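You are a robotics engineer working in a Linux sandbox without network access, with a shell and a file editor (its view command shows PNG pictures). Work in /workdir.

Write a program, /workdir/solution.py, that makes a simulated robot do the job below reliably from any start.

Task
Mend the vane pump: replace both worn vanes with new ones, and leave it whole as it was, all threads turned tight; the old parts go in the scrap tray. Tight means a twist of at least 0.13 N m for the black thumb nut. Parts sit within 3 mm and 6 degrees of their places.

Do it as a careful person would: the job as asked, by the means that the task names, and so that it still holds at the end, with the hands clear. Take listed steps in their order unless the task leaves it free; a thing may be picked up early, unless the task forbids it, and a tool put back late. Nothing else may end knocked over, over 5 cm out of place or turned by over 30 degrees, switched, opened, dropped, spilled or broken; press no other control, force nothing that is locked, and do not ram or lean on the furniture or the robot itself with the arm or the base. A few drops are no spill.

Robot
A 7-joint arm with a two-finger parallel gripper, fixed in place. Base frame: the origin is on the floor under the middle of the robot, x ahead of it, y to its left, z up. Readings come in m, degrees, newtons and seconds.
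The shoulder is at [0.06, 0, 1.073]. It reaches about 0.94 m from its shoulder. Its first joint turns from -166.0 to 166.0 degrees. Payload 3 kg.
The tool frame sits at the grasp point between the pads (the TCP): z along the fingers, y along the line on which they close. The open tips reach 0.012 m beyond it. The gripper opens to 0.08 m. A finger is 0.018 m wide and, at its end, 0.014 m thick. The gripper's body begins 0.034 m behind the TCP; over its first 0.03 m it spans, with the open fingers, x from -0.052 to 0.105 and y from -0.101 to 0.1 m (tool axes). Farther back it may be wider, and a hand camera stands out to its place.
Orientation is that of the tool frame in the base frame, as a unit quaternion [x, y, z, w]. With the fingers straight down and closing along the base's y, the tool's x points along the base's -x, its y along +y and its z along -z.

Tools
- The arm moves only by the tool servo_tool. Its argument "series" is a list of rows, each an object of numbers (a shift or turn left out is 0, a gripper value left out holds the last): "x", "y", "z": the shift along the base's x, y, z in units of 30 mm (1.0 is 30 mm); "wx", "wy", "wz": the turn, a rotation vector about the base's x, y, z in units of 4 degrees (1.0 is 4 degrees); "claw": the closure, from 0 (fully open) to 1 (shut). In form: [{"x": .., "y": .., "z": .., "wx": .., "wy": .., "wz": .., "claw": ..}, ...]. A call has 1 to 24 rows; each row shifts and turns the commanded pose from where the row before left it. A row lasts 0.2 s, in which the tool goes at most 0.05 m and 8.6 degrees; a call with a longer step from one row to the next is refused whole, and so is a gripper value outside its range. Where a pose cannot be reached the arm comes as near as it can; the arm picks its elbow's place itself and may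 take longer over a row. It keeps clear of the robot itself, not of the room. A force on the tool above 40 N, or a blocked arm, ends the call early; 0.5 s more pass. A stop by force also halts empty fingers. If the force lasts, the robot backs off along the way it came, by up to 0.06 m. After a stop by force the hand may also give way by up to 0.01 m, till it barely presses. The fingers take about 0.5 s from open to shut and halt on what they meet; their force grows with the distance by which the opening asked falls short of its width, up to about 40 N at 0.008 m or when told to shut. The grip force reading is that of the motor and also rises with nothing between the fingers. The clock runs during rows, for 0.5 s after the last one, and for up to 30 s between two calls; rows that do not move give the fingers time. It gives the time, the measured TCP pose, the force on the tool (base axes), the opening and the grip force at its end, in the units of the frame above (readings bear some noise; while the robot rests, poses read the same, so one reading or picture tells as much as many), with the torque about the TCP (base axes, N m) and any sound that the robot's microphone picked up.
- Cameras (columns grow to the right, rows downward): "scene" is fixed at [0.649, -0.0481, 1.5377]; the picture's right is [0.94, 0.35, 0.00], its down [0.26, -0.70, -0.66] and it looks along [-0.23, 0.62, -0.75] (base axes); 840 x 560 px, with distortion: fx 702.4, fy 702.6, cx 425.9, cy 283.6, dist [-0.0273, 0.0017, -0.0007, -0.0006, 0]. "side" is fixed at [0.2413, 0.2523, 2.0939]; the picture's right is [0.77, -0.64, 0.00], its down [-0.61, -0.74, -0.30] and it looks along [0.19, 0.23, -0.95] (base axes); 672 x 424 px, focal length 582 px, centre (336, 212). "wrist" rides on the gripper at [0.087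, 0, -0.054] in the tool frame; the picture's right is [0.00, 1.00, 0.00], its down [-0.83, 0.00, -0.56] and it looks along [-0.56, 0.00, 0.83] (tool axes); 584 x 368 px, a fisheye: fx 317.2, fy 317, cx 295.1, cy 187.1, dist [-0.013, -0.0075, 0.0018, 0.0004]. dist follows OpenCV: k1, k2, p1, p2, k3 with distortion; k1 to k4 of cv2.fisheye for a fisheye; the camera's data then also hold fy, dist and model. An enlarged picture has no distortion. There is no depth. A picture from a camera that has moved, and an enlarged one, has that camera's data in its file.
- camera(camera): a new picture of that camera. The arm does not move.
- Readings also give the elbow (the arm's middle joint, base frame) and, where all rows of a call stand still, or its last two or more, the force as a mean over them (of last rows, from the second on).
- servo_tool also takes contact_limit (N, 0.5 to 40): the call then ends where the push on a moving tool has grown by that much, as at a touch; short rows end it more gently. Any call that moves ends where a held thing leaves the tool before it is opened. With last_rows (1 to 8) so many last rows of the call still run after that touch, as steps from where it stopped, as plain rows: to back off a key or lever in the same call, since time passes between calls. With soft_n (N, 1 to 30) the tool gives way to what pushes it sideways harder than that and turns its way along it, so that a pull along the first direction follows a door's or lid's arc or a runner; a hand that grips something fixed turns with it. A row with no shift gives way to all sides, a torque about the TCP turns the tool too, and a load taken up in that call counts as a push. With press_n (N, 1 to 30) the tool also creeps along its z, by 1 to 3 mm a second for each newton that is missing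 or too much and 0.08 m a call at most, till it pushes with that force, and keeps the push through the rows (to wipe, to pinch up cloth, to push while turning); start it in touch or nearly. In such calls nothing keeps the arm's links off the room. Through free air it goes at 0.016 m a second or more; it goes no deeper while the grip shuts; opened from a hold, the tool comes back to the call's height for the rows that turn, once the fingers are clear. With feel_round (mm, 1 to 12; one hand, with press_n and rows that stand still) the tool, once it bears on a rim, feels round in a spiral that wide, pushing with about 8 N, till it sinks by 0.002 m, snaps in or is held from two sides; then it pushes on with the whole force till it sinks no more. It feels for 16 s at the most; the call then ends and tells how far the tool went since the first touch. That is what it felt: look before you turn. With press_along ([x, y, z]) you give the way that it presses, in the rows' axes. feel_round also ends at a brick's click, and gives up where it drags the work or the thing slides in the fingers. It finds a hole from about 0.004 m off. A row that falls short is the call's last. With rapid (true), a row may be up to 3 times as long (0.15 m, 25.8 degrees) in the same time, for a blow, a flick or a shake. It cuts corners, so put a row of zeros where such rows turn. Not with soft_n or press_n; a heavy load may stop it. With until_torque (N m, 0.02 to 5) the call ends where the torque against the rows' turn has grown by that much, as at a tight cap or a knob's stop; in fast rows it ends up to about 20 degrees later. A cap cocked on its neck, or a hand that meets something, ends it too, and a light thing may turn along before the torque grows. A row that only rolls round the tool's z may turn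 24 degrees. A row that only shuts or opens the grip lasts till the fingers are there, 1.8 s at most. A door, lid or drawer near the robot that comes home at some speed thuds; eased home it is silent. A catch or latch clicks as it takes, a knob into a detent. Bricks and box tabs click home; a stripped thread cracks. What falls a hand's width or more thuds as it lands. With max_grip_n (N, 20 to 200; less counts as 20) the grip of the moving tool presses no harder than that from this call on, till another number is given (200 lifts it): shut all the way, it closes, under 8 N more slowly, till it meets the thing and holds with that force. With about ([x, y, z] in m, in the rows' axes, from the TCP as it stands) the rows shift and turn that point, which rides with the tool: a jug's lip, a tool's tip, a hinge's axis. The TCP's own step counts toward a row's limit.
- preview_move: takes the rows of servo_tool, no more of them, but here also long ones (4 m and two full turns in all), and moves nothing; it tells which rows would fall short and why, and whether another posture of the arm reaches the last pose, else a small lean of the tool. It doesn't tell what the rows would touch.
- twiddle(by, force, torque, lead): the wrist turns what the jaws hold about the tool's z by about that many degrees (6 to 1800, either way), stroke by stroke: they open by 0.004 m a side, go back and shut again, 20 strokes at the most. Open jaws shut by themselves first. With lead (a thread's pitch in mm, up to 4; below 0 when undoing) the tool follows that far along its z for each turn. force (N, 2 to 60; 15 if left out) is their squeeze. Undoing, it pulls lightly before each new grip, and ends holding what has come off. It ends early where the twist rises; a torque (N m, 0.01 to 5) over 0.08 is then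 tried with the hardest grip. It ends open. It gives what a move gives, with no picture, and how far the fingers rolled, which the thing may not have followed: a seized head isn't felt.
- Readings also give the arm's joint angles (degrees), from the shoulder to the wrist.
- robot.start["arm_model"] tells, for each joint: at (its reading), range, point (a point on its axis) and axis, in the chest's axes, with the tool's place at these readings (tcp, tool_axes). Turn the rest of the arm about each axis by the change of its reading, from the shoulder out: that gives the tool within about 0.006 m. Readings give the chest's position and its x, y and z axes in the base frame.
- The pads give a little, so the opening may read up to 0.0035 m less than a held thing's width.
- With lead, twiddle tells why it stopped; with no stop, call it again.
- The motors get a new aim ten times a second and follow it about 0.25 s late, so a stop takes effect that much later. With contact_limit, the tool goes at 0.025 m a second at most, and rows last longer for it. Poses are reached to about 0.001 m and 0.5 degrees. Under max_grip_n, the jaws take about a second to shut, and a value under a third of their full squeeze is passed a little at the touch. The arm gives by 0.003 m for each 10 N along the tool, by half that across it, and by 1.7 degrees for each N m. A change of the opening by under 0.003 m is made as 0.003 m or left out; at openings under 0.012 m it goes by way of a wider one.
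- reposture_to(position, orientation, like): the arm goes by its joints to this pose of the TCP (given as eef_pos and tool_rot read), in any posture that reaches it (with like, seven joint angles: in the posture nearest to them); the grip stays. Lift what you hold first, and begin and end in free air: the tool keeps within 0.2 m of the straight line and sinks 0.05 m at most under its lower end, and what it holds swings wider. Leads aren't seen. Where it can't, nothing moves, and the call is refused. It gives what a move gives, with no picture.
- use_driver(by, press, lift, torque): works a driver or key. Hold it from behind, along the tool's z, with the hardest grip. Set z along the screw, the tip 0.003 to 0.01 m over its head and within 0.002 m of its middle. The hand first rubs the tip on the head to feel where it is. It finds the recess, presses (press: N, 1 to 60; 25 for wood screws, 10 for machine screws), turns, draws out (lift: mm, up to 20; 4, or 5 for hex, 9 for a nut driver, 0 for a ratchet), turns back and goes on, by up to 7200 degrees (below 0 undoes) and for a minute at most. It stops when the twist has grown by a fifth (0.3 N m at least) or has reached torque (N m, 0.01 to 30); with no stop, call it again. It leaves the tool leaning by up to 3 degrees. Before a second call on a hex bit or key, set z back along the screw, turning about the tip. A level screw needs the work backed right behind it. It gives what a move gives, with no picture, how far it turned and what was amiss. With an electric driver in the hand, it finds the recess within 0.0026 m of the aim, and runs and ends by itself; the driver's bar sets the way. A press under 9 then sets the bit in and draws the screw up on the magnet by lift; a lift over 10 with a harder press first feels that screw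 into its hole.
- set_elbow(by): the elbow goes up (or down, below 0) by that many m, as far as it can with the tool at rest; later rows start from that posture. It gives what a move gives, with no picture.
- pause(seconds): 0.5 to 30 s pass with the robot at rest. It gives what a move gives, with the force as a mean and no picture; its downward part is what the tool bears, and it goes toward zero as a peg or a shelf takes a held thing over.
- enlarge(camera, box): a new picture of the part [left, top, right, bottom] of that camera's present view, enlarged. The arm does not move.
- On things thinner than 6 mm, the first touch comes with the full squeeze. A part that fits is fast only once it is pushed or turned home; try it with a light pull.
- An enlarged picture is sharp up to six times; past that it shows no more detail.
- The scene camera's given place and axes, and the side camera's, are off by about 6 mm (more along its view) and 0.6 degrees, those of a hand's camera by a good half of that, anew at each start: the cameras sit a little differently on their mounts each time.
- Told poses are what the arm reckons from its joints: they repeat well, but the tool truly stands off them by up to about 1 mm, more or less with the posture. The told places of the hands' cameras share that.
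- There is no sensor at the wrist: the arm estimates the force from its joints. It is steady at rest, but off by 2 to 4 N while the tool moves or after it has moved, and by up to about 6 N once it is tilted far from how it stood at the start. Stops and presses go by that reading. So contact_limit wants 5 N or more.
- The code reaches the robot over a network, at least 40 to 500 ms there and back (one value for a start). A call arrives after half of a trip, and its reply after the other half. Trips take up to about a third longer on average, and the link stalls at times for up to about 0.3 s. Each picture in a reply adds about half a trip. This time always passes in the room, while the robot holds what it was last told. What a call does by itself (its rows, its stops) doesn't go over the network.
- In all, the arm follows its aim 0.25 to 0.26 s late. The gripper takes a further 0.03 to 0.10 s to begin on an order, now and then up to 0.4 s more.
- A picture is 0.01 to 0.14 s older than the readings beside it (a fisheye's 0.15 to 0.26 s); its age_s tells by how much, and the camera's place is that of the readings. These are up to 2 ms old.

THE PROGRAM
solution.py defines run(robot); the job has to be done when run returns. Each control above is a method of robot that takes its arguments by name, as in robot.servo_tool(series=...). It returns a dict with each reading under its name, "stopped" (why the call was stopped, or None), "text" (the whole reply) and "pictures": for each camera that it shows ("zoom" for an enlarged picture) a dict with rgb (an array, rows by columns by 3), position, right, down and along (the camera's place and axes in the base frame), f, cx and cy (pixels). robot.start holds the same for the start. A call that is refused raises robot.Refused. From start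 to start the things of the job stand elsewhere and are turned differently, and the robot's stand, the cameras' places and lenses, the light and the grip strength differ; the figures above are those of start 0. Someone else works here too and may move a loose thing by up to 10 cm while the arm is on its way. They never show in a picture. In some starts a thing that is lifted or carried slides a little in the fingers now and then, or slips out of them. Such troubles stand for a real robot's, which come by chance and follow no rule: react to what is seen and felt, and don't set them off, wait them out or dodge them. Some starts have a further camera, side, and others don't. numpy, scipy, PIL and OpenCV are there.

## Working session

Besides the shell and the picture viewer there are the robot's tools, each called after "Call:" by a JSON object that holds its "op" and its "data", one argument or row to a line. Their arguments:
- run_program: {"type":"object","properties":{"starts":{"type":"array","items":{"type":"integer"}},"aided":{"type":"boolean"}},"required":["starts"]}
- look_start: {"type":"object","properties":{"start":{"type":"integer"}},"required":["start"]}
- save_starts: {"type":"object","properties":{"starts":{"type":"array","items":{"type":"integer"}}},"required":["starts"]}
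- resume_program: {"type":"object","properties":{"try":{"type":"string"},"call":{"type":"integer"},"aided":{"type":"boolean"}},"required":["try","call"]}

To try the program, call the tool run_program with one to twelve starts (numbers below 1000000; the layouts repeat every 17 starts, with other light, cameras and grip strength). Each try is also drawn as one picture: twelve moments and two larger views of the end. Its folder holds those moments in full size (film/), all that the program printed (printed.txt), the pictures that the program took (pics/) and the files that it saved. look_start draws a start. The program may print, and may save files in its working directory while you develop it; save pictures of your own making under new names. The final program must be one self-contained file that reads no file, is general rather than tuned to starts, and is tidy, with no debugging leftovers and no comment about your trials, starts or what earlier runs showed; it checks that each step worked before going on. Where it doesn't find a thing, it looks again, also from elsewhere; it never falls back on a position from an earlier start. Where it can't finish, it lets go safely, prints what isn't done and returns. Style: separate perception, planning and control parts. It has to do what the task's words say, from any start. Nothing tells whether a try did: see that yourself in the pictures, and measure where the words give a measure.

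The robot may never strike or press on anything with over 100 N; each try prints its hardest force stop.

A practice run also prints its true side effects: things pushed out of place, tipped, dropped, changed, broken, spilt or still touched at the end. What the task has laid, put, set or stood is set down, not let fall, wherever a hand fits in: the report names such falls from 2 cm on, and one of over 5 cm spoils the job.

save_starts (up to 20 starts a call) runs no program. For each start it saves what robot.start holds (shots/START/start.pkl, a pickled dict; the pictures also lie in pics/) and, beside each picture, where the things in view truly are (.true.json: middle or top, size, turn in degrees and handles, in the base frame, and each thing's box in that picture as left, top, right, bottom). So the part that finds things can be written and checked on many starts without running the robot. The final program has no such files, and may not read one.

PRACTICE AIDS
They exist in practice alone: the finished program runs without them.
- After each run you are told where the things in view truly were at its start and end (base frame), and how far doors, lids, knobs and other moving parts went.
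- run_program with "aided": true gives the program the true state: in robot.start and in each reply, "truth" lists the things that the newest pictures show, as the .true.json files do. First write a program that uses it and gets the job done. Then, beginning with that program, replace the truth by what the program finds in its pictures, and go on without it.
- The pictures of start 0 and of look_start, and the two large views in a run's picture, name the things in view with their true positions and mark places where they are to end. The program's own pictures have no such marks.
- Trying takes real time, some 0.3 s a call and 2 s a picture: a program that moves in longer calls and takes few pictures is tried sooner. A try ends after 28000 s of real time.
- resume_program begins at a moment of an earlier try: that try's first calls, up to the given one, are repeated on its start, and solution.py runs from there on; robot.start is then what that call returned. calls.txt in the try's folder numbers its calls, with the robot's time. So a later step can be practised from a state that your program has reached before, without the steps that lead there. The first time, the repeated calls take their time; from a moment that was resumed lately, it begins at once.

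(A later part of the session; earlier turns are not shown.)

Call:
{"op": "run_program", "data": {
  "starts": [110,111,112,113,114,115,116,117,118,119,120,121]
}}

```text
start 110: the program ran to its end; ended at 1180 s after 530 calls; force stops 1, the hardest at 40 N; side effects: none; picture: runs/017_start110/film.png
truly, at the start (base frame, m): stator ring middle [0.336, 0.477, 0.771], turned -45.0 degrees; end cover middle [0.336, 0.477, 0.795], turned -45.0 degrees; oil baffle middle [0.336, 0.477, 0.801], turned -45.0 degrees; new vane middle [0.579, 0.333, 0.759], turned -45.0 degrees; new vane middle [0.616, 0.296, 0.759], turned -45.0 degrees; black thumb nut middle [0.306, 0.507, 0.808], turned -45.0 degrees; black thumb nut middle [0.366, 0.448, 0.808], turned -45.0 degrees; scrap tray top [0.173, 0.742, 0.744], turned -45.0 degrees; vane pump leaflet middle [0.483, 0.596, 0.873], turned -45.0 degrees
truly, at the end (base frame, m): stator ring middle [0.336, 0.477, 0.771], turned -45.0 degrees; end cover middle [0.336, 0.477, 0.795], turned -45.0 degrees; oil baffle middle [0.335, 0.477, 0.801], turned -45.0 degrees; new vane middle [0.319, 0.478, 0.771], turned 135.0 degrees; new vane middle [0.337, 0.46, 0.771], turned -45.0 degrees; black thumb nut middle [0.306, 0.507, 0.808], turned 33.0 degrees; black thumb nut middle [0.366, 0.448, 0.808], turned 46.0 degrees; worn vane middle [0.188, 0.728, 0.759], turned -75.0 degrees; worn vane middle [0.159, 0.756, 0.759], turned -45.0 degrees; scrap tray top [0.173, 0.742, 0.744], turned -45.0 degrees; vane pump leaflet middle [0.483, 0.596, 0.873], turned -45.0 degrees; scrap tray middle [0.173, 0.742, 0.752], turned -45.0 degrees
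A thumb nut takes 0.16 N m.
A thumb nut takes 0.08 N m.
A thumb nut takes 0.26 N m.
The pump is mended.

start 111: the program ran to its end; ended at 1420 s after 589 calls; force stops 0; side effects: none; picture: runs/017_start111/film.png
truly, at the start (base frame, m): stator ring middle [0.407, 0.407, 0.771], turned -45.0 degrees; end cover middle [0.407, 0.407, 0.795], turned -45.0 degrees; oil baffle middle [0.407, 0.407, 0.801], turned -45.0 degrees; new vane middle [0.65, 0.262, 0.759], turned -45.0 degrees; new vane middle [0.687, 0.226, 0.759], turned -45.0 degrees; black thumb nut middle [0.377, 0.436, 0.808], turned -45.0 degrees; black thumb nut middle [0.436, 0.377, 0.808], turned -45.0 degrees; scrap tray top [0.243, 0.698, 0.744], turned -62.0 degrees
truly, at the end (base frame, m): stator ring middle [0.406, 0.407, 0.771], turned -45.0 degrees; end cover middle [0.406, 0.407, 0.795], turned -45.0 degrees; oil baffle middle [0.406, 0.407, 0.801], turned -45.0 degrees; new vane middle [0.389, 0.407, 0.771], turned -45.0 degrees; new vane middle [0.407, 0.39, 0.771], turned -45.0 degrees; black thumb nut middle [0.377, 0.436, 0.808], turned 53.0 degrees; black thumb nut middle [0.436, 0.377, 0.808], turned 48.0 degrees; worn vane middle [0.234, 0.717, 0.759], turned -45.0 degrees; worn vane middle [0.252, 0.682, 0.759], turned -45.0 degrees; scrap tray top [0.243, 0.699, 0.744], turned -62.0 degrees; vane pump leaflet middle [0.574, 0.674, 0.873], turned -50.0 degrees; scrap tray middle [0.243, 0.699, 0.752], turned -62.0 degrees
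Trouble in the step 'take the end cover off': it slipped out of the fingers.
A thumb nut takes 0.25 N m.
A thumb nut takes 0.20 N m.
The pump is mended.

start 112: the program ran to its end; ended at 1132 s after 473 calls; force stops 0; side effects: none; picture: runs/017_start112/film.png
truly, at the start (base frame, m): stator ring middle [0.513, 0.513, 0.771], turned -45.0 degrees; end cover middle [0.513, 0.513, 0.795], turned -45.0 degrees; oil baffle middle [0.513, 0.513, 0.801], turned -45.0 degrees; new vane middle [0.756, 0.369, 0.759], turned -45.0 degrees; new vane middle [0.793, 0.332, 0.759], turned -45.0 degrees; black thumb nut middle [0.483, 0.542, 0.808], turned -45.0 degrees; black thumb nut middle [0.542, 0.483, 0.808], turned -45.0 degrees; scrap tray top [0.384, 0.694, 0.744], turned -61.0 degrees
truly, at the end (base frame, m): stator ring middle [0.512, 0.513, 0.771], turned -45.0 degrees; end cover middle [0.513, 0.513, 0.795], turned -45.0 degrees; oil baffle middle [0.513, 0.513, 0.801], turned -45.0 degrees; new vane middle [0.514, 0.496, 0.771], turned 135.0 degrees; new vane middle [0.496, 0.514, 0.771], turned -45.0 degrees; black thumb nut middle [0.483, 0.542, 0.808], turned 53.0 degrees; black thumb nut middle [0.542, 0.483, 0.808], turned 61.0 degrees; worn vane middle [0.376, 0.712, 0.759], turned -45.0 degrees; worn vane middle [0.395, 0.678, 0.759], turned -45.0 degrees; scrap tray top [0.384, 0.694, 0.744], turned -61.0 degrees; scrap tray middle [0.384, 0.694, 0.752], turned -61.0 degrees; vane pump leaflet middle [0.652, 0.785, 0.873], turned -42.0 degrees
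A thumb nut takes 0.18 N m.
A thumb nut takes 0.29 N m.
The pump is mended.

start 113: the program ran to its end; ended at 1180 s after 493 calls; force stops 0; side effects: none; picture: runs/017_start113/film.png
truly, at the start (base frame, m): stator ring middle [0.477, 0.477, 0.771], turned -45.0 degrees; end cover middle [0.477, 0.477, 0.795], turned -45.0 degrees; oil baffle middle [0.477, 0.477, 0.801], turned -45.0 degrees; new vane middle [0.721, 0.333, 0.759], turned -45.0 degrees; new vane middle [0.757, 0.296, 0.759], turned -45.0 degrees; black thumb nut middle [0.448, 0.507, 0.808], turned -45.0 degrees; black thumb nut middle [0.507, 0.448, 0.808], turned -45.0 degrees; scrap tray top [0.275, 0.663, 0.744], turned -33.0 degrees; scrap tray middle [0.275, 0.663, 0.752], turned -33.0 degrees
truly, at the end (base frame, m): stator ring middle [0.477, 0.477, 0.771], turned -45.0 degrees; end cover middle [0.477, 0.477, 0.795], turned -45.0 degrees; oil baffle middle [0.477, 0.477, 0.801], turned -45.0 degrees; new vane middle [0.478, 0.46, 0.771], turned -45.0 degrees; new vane middle [0.46, 0.478, 0.771], turned -45.0 degrees; black thumb nut middle [0.448, 0.507, 0.808], turned 61.0 degrees; black thumb nut middle [0.507, 0.448, 0.808], turned 94.0 degrees; worn vane middle [0.257, 0.674, 0.759], turned -45.0 degrees; worn vane middle [0.292, 0.651, 0.759], turned -45.0 degrees; scrap tray top [0.275, 0.663, 0.744], turned -33.0 degrees; vane pump leaflet middle [0.622, 0.716, 0.873], turned -43.0 degrees; scrap tray middle [0.275, 0.663, 0.752], turned -33.0 degrees
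A thumb nut takes 0.19 N m.
A thumb nut takes 0.15 N m.
A thumb nut takes 0.17 N m.
The pump is mended.

start 114: the program ran to its end; ended at 1280 s after 456 calls; force stops 0; side effects: none; picture: runs/017_start114/film.png
truly, at the start (base frame, m): stator ring middle [0.371, 0.513, 0.771], turned -45.0 degrees; end cover middle [0.371, 0.513, 0.795], turned -45.0 degrees; oil baffle middle [0.371, 0.513, 0.801], turned -45.0 degrees; new vane middle [0.614, 0.369, 0.759], turned -45.0 degrees; new vane middle [0.651, 0.332, 0.759], turned -45.0 degrees; black thumb nut middle [0.341, 0.542, 0.808], turned -45.0 degrees; black thumb nut middle [0.401, 0.483, 0.808], turned -45.0 degrees; scrap tray top [0.188, 0.678, 0.744], turned -24.0 degrees
truly, at the end (base frame, m): stator ring middle [0.371, 0.513, 0.771], turned -45.0 degrees; end cover middle [0.371, 0.513, 0.795], turned -45.0 degrees; oil baffle middle [0.372, 0.513, 0.801], turned -45.0 degrees; new vane middle [0.372, 0.496, 0.771], turned -45.0 degrees; new vane middle [0.354, 0.514, 0.771], turned -45.0 degrees; black thumb nut middle [0.341, 0.542, 0.808], turned 51.0 degrees; black thumb nut middle [0.401, 0.483, 0.808], turned 58.0 degrees; worn vane middle [0.171, 0.687, 0.759], turned -45.0 degrees; worn vane middle [0.208, 0.671, 0.759], turned -45.0 degrees; scrap tray top [0.188, 0.678, 0.744], turned -24.0 degrees; scrap tray middle [0.188, 0.678, 0.752], turned -24.0 degrees; vane pump leaflet middle [0.473, 0.817, 0.873], turned -39.0 degrees
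A thumb nut takes 0.23 N m.
A thumb nut takes 0.18 N m.
The pump is mended.

start 115: the program ran to its end; ended at 1280 s after 511 calls; force stops 0; side effects: none; picture: runs/017_start115/film.png
truly, at the start (base frame, m): stator ring middle [0.513, 0.513, 0.771], turned -45.0 degrees; end cover middle [0.513, 0.513, 0.795], turned -45.0 degrees; oil baffle middle [0.513, 0.513, 0.801], turned -45.0 degrees; new vane middle [0.756, 0.368, 0.759], turned -45.0 degrees; new vane middle [0.793, 0.332, 0.759], turned -45.0 degrees; black thumb nut middle [0.483, 0.542, 0.808], turned -45.0 degrees; black thumb nut middle [0.542, 0.483, 0.808], turned -45.0 degrees; scrap tray top [0.311, 0.638, 0.744], turned -82.0 degrees; scrap tray middle [0.311, 0.638, 0.752], turned -82.0 degrees
truly, at the end (base frame, m): stator ring middle [0.513, 0.513, 0.771], turned -45.0 degrees; end cover middle [0.513, 0.513, 0.795], turned -45.0 degrees; oil baffle middle [0.512, 0.512, 0.801], turned -45.0 degrees; new vane middle [0.495, 0.513, 0.771], turned -45.0 degrees; new vane middle [0.514, 0.496, 0.771], turned 135.0 degrees; black thumb nut middle [0.483, 0.542, 0.808], turned 57.0 degrees; black thumb nut middle [0.542, 0.483, 0.808], turned 28.0 degrees; worn vane middle [0.309, 0.657, 0.759], turned -45.0 degrees; worn vane middle [0.315, 0.617, 0.759], turned -45.0 degrees; scrap tray top [0.311, 0.638, 0.744], turned -82.0 degrees; scrap tray middle [0.311, 0.638, 0.752], turned -82.0 degrees; vane pump leaflet middle [0.634, 0.838, 0.873], turned -45.0 degrees
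Trouble in the step 'put a new vane in the rotor': it slipped out of the fingers.
Trouble in the step 'screw a thumb nut on tight': it slipped out of the fingers.
Trouble in the step 'screw a thumb nut on tight': it slipped out of the fingers.
A thumb nut takes 0.28 N m.
A thumb nut takes 0.28 N m.
The pump is mended.

start 116: the program ran to its end; ended at 1053 s after 461 calls; force stops 0; side effects: none; picture: runs/017_start116/film.png
truly, at the start (base frame, m): stator ring middle [0.407, 0.407, 0.771], turned -45.0 degrees; end cover middle [0.407, 0.407, 0.795], turned -45.0 degrees; oil baffle middle [0.407, 0.407, 0.801], turned -45.0 degrees; new vane middle [0.65, 0.262, 0.759], turned -45.0 degrees; new vane middle [0.687, 0.226, 0.759], turned -45.0 degrees; black thumb nut middle [0.377, 0.436, 0.808], turned -45.0 degrees; black thumb nut middle [0.436, 0.377, 0.808], turned -45.0 degrees; scrap tray top [0.219, 0.524, 0.744], turned -20.0 degrees; scrap tray middle [0.219, 0.524, 0.752], turned -20.0 degrees
truly, at the end (base frame, m): stator ring middle [0.407, 0.406, 0.771], turned -45.0 degrees; end cover middle [0.406, 0.407, 0.795], turned -45.0 degrees; oil baffle middle [0.406, 0.407, 0.801], turned -45.0 degrees; new vane middle [0.407, 0.389, 0.771], turned -45.0 degrees; new vane middle [0.389, 0.407, 0.771], turned -45.0 degrees; black thumb nut middle [0.377, 0.436, 0.808], turned 53.0 degrees; black thumb nut middle [0.436, 0.377, 0.808], turned 51.0 degrees; worn vane middle [0.237, 0.519, 0.759], turned -45.0 degrees; worn vane middle [0.2, 0.533, 0.759], turned -45.0 degrees; scrap tray top [0.219, 0.524, 0.744], turned -20.0 degrees; scrap tray middle [0.219, 0.524, 0.752], turned -20.0 degrees; vane pump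 leaflet middle [0.503, 0.725, 0.873], turned -51.0 degrees
A thumb nut takes 0.20 N m.
A thumb nut takes 0.22 N m.
The pump is mended.

start 117: the program ran to its end; ended at 1274 s after 538 calls; force stops 0; side effects: none; picture: runs/017_start117/film.png
truly, at the start (base frame, m): stator ring middle [0.513, 0.371, 0.771], turned -45.0 degrees; end cover middle [0.513, 0.371, 0.795], turned -45.0 degrees; oil baffle middle [0.513, 0.371, 0.801], turned -45.0 degrees; new vane middle [0.756, 0.227, 0.759], turned -45.0 degrees; new vane middle [0.793, 0.19, 0.759], turned -45.0 degrees; black thumb nut middle [0.483, 0.401, 0.808], turned -45.0 degrees; black thumb nut middle [0.542, 0.342, 0.808], turned -45.0 degrees; scrap tray top [0.292, 0.503, 0.744], turned -29.0 degrees; scrap tray middle [0.292, 0.503, 0.752], turned -29.0 degrees
truly, at the end (base frame, m): stator ring middle [0.513, 0.371, 0.771], turned -45.0 degrees; end cover middle [0.513, 0.371, 0.795], turned -45.0 degrees; oil baffle middle [0.513, 0.371, 0.801], turned -45.0 degrees; new vane middle [0.514, 0.354, 0.771], turned -45.0 degrees; new vane middle [0.495, 0.372, 0.771], turned -45.0 degrees; black thumb nut middle [0.483, 0.401, 0.808], turned -54.0 degrees; black thumb nut middle [0.542, 0.342, 0.808], turned 56.0 degrees; worn vane middle [0.309, 0.493, 0.759], turned -45.0 degrees; worn vane middle [0.273, 0.512, 0.759], turned -45.0 degrees; scrap tray top [0.292, 0.503, 0.744], turned -29.0 degrees; vane pump leaflet middle [0.718, 0.522, 0.873], turned -62.0 degrees; scrap tray middle [0.292, 0.503, 0.752], turned -29.0 degrees
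Trouble in the step 'put the stator ring back': it slipped out of the fingers.
A thumb nut takes 0.17 N m.
A thumb nut takes 0.19 N m.
The pump is mended.

start 118: the program ran to its end; ended at 1074 s after 458 calls; force stops 1, the hardest at 40 N; side effects: none; picture: runs/017_start118/film.png
truly, at the start (base frame, m): stator ring middle [0.442, 0.442, 0.771], turned -45.0 degrees; end cover middle [0.442, 0.442, 0.795], turned -45.0 degrees; oil baffle middle [0.442, 0.442, 0.801], turned -45.0 degrees; new vane middle [0.685, 0.298, 0.759], turned -45.0 degrees; new vane middle [0.722, 0.261, 0.759], turned -45.0 degrees; black thumb nut middle [0.412, 0.472, 0.808], turned -45.0 degrees; black thumb nut middle [0.472, 0.412, 0.808], turned -45.0 degrees; scrap tray top [0.313, 0.564, 0.744], turned -49.0 degrees; scrap tray middle [0.313, 0.564, 0.752], turned -49.0 degrees; vane pump leaflet middle [0.622, 0.601, 0.873], turned -30.0 degrees
truly, at the end (base frame, m): stator ring middle [0.442, 0.442, 0.771], turned -45.0 degrees; end cover middle [0.442, 0.442, 0.795], turned -45.0 degrees; oil baffle middle [0.442, 0.442, 0.801], turned -45.0 degrees; new vane middle [0.443, 0.425, 0.771], turned -45.0 degrees; new vane middle [0.425, 0.443, 0.771], turned -45.0 degrees; black thumb nut middle [0.412, 0.472, 0.808], turned 45.0 degrees; black thumb nut middle [0.472, 0.412, 0.808], turned 40.0 degrees; worn vane middle [0.302, 0.58, 0.759], turned -46.0 degrees; worn vane middle [0.328, 0.55, 0.759], turned -45.0 degrees; scrap tray top [0.313, 0.564, 0.744], turned -49.0 degrees; vane pump leaflet middle [0.622, 0.601, 0.873], turned -30.0 degrees; scrap tray middle [0.313, 0.564, 0.752], turned -49.0 degrees
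A thumb nut takes 0.24 N m.
A thumb nut takes 0.26 N m.
The pump is mended.

start 119: the program ran to its end; ended at 1118 s after 461 calls; force stops 0; side effects: none; picture: runs/017_start119/film.png
truly, at the start (base frame, m): stator ring middle [0.477, 0.548, 0.771], turned -45.0 degrees; end cover middle [0.477, 0.548, 0.795], turned -45.0 degrees; oil baffle middle [0.477, 0.548, 0.801], turned -45.0 degrees; new vane middle [0.72, 0.404, 0.759], turned -45.0 degrees; new vane middle [0.757, 0.367, 0.759], turned -45.0 degrees; black thumb nut middle [0.447, 0.578, 0.808], turned -45.0 degrees; black thumb nut middle [0.507, 0.518, 0.808], turned -45.0 degrees; scrap tray top [0.322, 0.787, 0.744], turned -13.0 degrees
truly, at the end (base frame, m): stator ring middle [0.477, 0.548, 0.771], turned -45.0 degrees; end cover middle [0.478, 0.548, 0.795], turned -45.0 degrees; oil baffle middle [0.477, 0.548, 0.801], turned -45.0 degrees; new vane middle [0.478, 0.531, 0.771], turned -45.0 degrees; new vane middle [0.46, 0.549, 0.771], turned -45.0 degrees; black thumb nut middle [0.447, 0.578, 0.808], turned 41.0 degrees; black thumb nut middle [0.507, 0.518, 0.808], turned 64.0 degrees; worn vane middle [0.345, 0.785, 0.759], turned 45.0 degrees; worn vane middle [0.306, 0.798, 0.759], turned -105.0 degrees; scrap tray top [0.322, 0.787, 0.744], turned -13.0 degrees; vane pump leaflet middle [0.627, 0.842, 0.873], turned -44.0 degrees; scrap tray middle [0.322, 0.787, 0.752], turned -13.0 degrees
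A thumb nut takes 0.22 N m.
A thumb nut takes 0.26 N m.
The pump is mended.

start 120: the program ran to its end; ended at 1044 s after 456 calls; force stops 0; side effects: none; picture: runs/017_start120/film.png
truly, at the start (base frame, m): stator ring middle [0.477, 0.477, 0.771], turned -45.0 degrees; end cover middle [0.477, 0.477, 0.795], turned -45.0 degrees; oil baffle middle [0.477, 0.477, 0.801], turned -45.0 degrees; new vane middle [0.721, 0.333, 0.759], turned -45.0 degrees; new vane middle [0.757, 0.296, 0.759], turned -45.0 degrees; black thumb nut middle [0.448, 0.507, 0.808], turned -45.0 degrees; black thumb nut middle [0.507, 0.448, 0.808], turned -45.0 degrees; scrap tray top [0.341, 0.581, 0.744], turned -35.0 degrees
truly, at the end (base frame, m): stator ring middle [0.477, 0.477, 0.771], turned -45.0 degrees; end cover middle [0.477, 0.477, 0.795], turned -45.0 degrees; oil baffle middle [0.478, 0.478, 0.801], turned -45.0 degrees; new vane middle [0.46, 0.478, 0.771], turned -45.0 degrees; new vane middle [0.478, 0.46, 0.771], turned -45.0 degrees; black thumb nut middle [0.448, 0.507, 0.808], turned 52.0 degrees; black thumb nut middle [0.507, 0.448, 0.808], turned 42.0 degrees; worn vane middle [0.356, 0.571, 0.759], turned -45.0 degrees; worn vane middle [0.325, 0.593, 0.759], turned -45.0 degrees; scrap tray top [0.341, 0.581, 0.744], turned -35.0 degrees; scrap tray middle [0.341, 0.581, 0.752], turned -35.0 degrees; vane pump leaflet middle [0.615, 0.776, 0.873], turned -42.0 degrees
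A thumb nut takes 0.18 N m.
A thumb nut takes 0.21 N m.
The pump is mended.

start 121: the program ran to its end; ended at 1335 s after 499 calls; force stops 0; side effects: none; picture: runs/017_start121/film.png
truly, at the start (base frame, m): stator ring middle [0.548, 0.477, 0.771], turned -45.0 degrees; end cover middle [0.548, 0.477, 0.795], turned -45.0 degrees; oil baffle middle [0.548, 0.477, 0.801], turned -45.0 degrees; new vane middle [0.791, 0.333, 0.759], turned -45.0 degrees; new vane middle [0.828, 0.296, 0.759], turned -45.0 degrees; black thumb nut middle [0.518, 0.507, 0.808], turned -45.0 degrees; black thumb nut middle [0.578, 0.448, 0.808], turned -45.0 degrees; scrap tray top [0.299, 0.649, 0.744], turned -25.0 degrees; scrap tray middle [0.299, 0.649, 0.752], turned -25.0 degrees
truly, at the end (base frame, m): stator ring middle [0.548, 0.477, 0.771], turned -45.0 degrees; end cover middle [0.548, 0.477, 0.795], turned -45.0 degrees; oil baffle middle [0.548, 0.477, 0.801], turned -45.0 degrees; new vane middle [0.549, 0.46, 0.771], turned 135.0 degrees; new vane middle [0.531, 0.478, 0.771], turned 135.0 degrees; black thumb nut middle [0.518, 0.507, 0.808], turned 57.0 degrees; black thumb nut middle [0.578, 0.448, 0.808], turned 54.0 degrees; worn vane middle [0.317, 0.643, 0.759], turned -45.0 degrees; worn vane middle [0.282, 0.659, 0.759], turned -45.0 degrees; scrap tray top [0.299, 0.649, 0.744], turned -25.0 degrees; vane pump leaflet middle [0.751, 0.649, 0.873], turned -59.0 degrees; scrap tray middle [0.299, 0.649, 0.752], turned -25.0 degrees
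Trouble in the step 'put the end cover back': it slipped out of the fingers.
A thumb nut takes 0.21 N m.
A thumb nut takes 0.21 N m.
The pump is mended.
```

View /workdir/runs/017_start115/film.png

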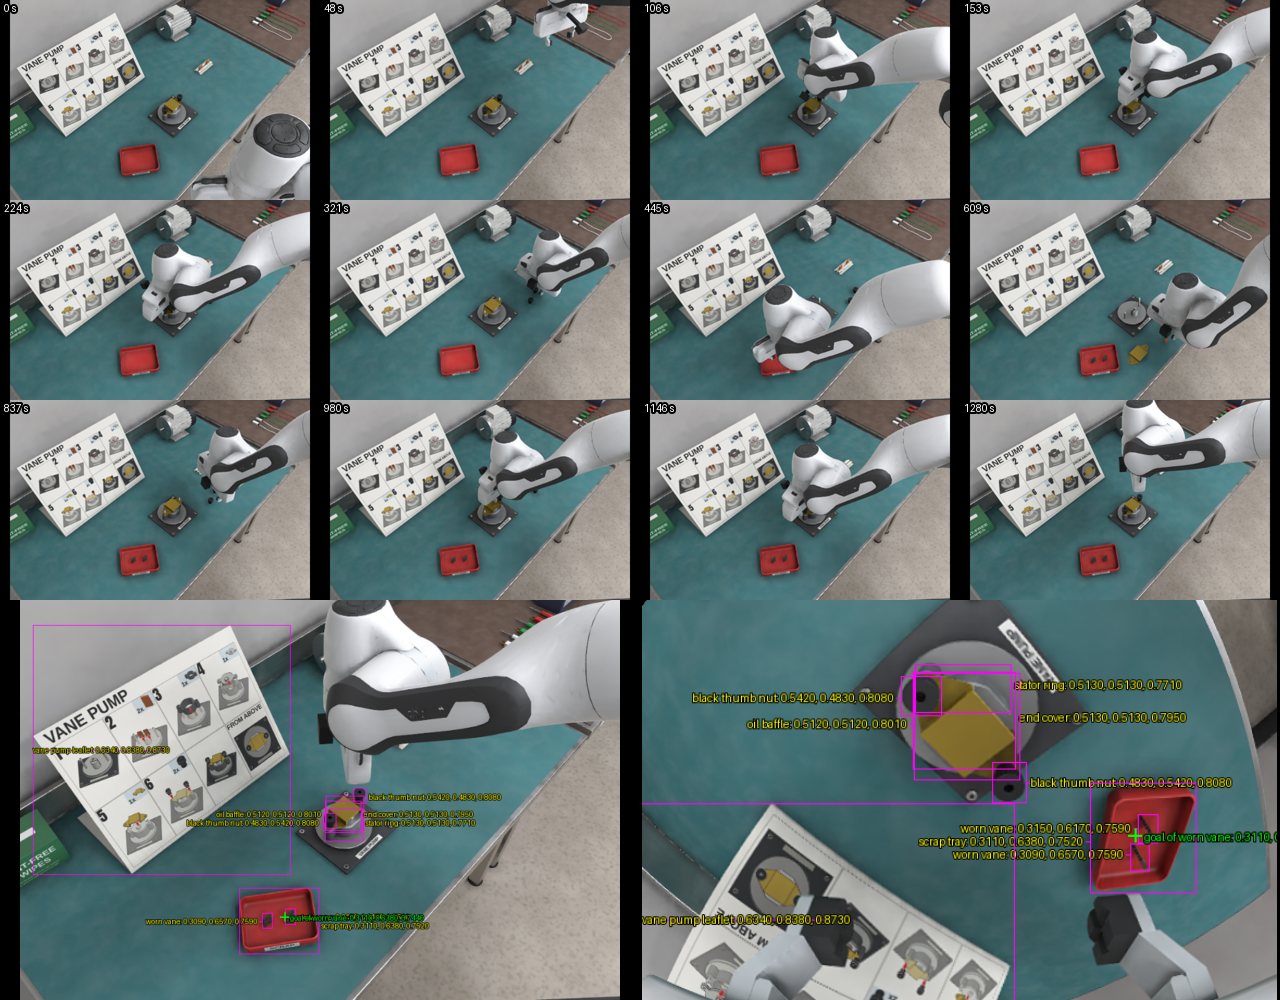

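```bash
cd /workdir && cp solution.py /workdir/dev/final_017.py && for r in runs/017_*; do echo "$(basename $r) slips=$(grep -c slipped $r/printed.txt) other=$(grep Trouble $r/printed.txt | grep -vc slipped) $(grep takes $r/printed.txt | awk '{printf $5" "}')"; done; grep -h Trouble runs/017_*/printed.txt | grep -v slipped
```

```text
017_start110 slips=0 other=0 0.16 0.08 0.26 
017_start111 slips=1 other=0 0.25 0.20 
017_start112 slips=0 other=0 0.18 0.29 
017_start113 slips=0 other=0 0.19 0.15 0.17 
017_start114 slips=0 other=0 0.23 0.18 
017_start115 slips=3 other=0 0.28 0.28 
017_start116 slips=0 other=0 0.20 0.22 
017_start117 slips=1 other=0 0.17 0.19 
017_start118 slips=0 other=0 0.24 0.26 
017_start119 slips=0 other=0 0.22 0.26 
017_start120 slips=0 other=0 0.18 0.21 
017_start121 slips=1 other=0 0.21 0.21 
```

```bash
cd /workdir && cmp solution.py dev/final_017.py && echo same && wc -l solution.py && python3 -m py_compile solution.py && echo compiles && grep -n "open(\|truth\|pickle\|np.load\|imread\|imwrite" solution.py | head; ls; ls runs 2>/dev/null | tail -20
```

```text
same
1880 solution.py
compiles
1302:    def open(self, gap):
1525:            arm.open(grasp.opening)
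1537:        self.arm.open(grasp.opening)
1641:                arm.open(self.NUT_OPENING)
1655:        arm.open(self.NUT_OPENING)
1848:        arm.open(56.0)
__pycache__
dev
mk.sh
pics
runs
shots
solution.py
src
start0
tmp
016_start68
016_start69
016_start70
016_start71
016_start72
016_start73
016_start74
016_start75
017_start110
017_start111
017_start112
017_start113
017_start114
017_start115
017_start116
017_start117
017_start118
017_start119
017_start120
017_start121
```

```bash
cd /workdir && sed -n 1,140p solution.py
```

```text
"""Mends the vane pump: takes it apart, swaps the two worn vanes for new ones and builds it up again."""

from collections import namedtuple
from functools import cached_property
from itertools import product

import cv2
import numpy as np
from scipy.spatial import ConvexHull
from scipy.spatial.transform import Rotation
# ======================================================================================
# Geometry: poses are 4 x 4 matrices, lengths are in mm and angles in degrees
# ======================================================================================

X, Y, Z = np.eye(3)
NO_POINTS = np.zeros((0, 3))
RANDOM = np.random.default_rng(0)


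def pose(position=(0, 0, 0), rotation=None):
    matrix = np.eye(4)
    matrix[:3, 3] = position
    if rotation is not None:
        matrix[:3, :3] = rotation
    return matrix


def turn(axis, degrees):
    return Rotation.from_rotvec(np.asarray(axis, float) * degrees, degrees=True).as_matrix()


def nudge(values):
    """The pose of a shift (three values) and a rotation vector (three more)."""
    return pose(values[:3], turn(values[3:], 1.0))


def flat(x, y, z, yaw=0.0):
    return pose((x, y, z), turn(Z, yaw))


def shifted(frame, shift):
    return pose(shift) @ frame


def inverse(frame):
    return pose(-frame[:3, :3].T @ frame[:3, 3], frame[:3, :3].T)


def apply(frame, points):
    return np.asarray(points, float) @ frame[:3, :3].T + frame[:3, 3]


def place(frame):
    return frame[:3, 3].copy()


def unit(vector):
    return vector / np.maximum(np.linalg.norm(vector, axis=-1, keepdims=True), 1e-9)


def heading(vector):
    return float(np.degrees(np.arctan2(vector[1], vector[0])))


def wrap(degrees, period=360.0):
    return (degrees + period / 2) % period - period / 2


def angle_between(a, b):
    return float(np.degrees(np.arccos(np.clip(unit(a) @ unit(b), -1, 1))))


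def difference(target, source):
    """The shift and the rotation vector that take source to target."""
    rotation = Rotation.from_matrix(target[:3, :3] @ source[:3, :3].T)
    return place(target) - place(source), rotation.as_rotvec(degrees=True)


def swing(a, b):
    """The smallest rotation that takes direction a to direction b."""
    axis = np.cross(a, b)
    if np.linalg.norm(axis) < 1e-6:
        axis = np.cross(a, [0.6, 0.8, 0.0])
    return turn(unit(axis), angle_between(a, b))


def farthest(points, count):
    """So many of the points, spread evenly."""
    chosen, distances = [], np.linalg.norm(points, axis=1)
    for _ in range(count):
        chosen.append(points[distances.argmax()])
        distances = np.minimum(distances, np.linalg.norm(points - chosen[-1], axis=1))
    return np.array(chosen)


def fingers_down(position, yaw):
    """The tool pointing down, with its x axis (the camera's side) towards the heading yaw."""
    return pose(position, turn(Z, yaw) @ np.diag([1.0, -1.0, -1.0]))


# Plane figures are functions that give a point's signed distance from the outline.

def circle(x, y, radius):
    return lambda p: np.hypot(p[..., 0] - x, p[..., 1] - y) - radius


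def box(x0, x1, y0, y1):
    return lambda p: np.maximum(np.maximum(x0 - p[..., 0], p[..., 0] - x1),
                                np.maximum(y0 - p[..., 1], p[..., 1] - y1))


def hull(points):
    sides = ConvexHull(np.asarray(points, float)).equations
    return lambda p: (p @ sides[:, :2].T + sides[:, 2]).max(axis=-1)


def arc(x, y, radius, count=36):
    angles = np.linspace(0, 2 * np.pi, count, endpoint=False)
    return [(x + radius * np.cos(a), y + radius * np.sin(a)) for a in angles]


def rounded_box(half_x, half_y, radius):
    return hull([point for x in (-1, 1) for y in (-1, 1)
                 for point in arc(x * (half_x - radius), y * (half_y - radius), radius)])


def union(*figures):
    return lambda p: np.min([figure(p) for figure in figures], axis=0)


def common(*figures):
    return lambda p: np.max([figure(p) for figure in figures], axis=0)


def cut(figure, *holes):
    return lambda p: np.max([figure(p)] + [-hole(p) for hole in holes], axis=0)


class Prism:
    """A plane figure drawn out from height z0 to z1; rims names the edges that show."""
```

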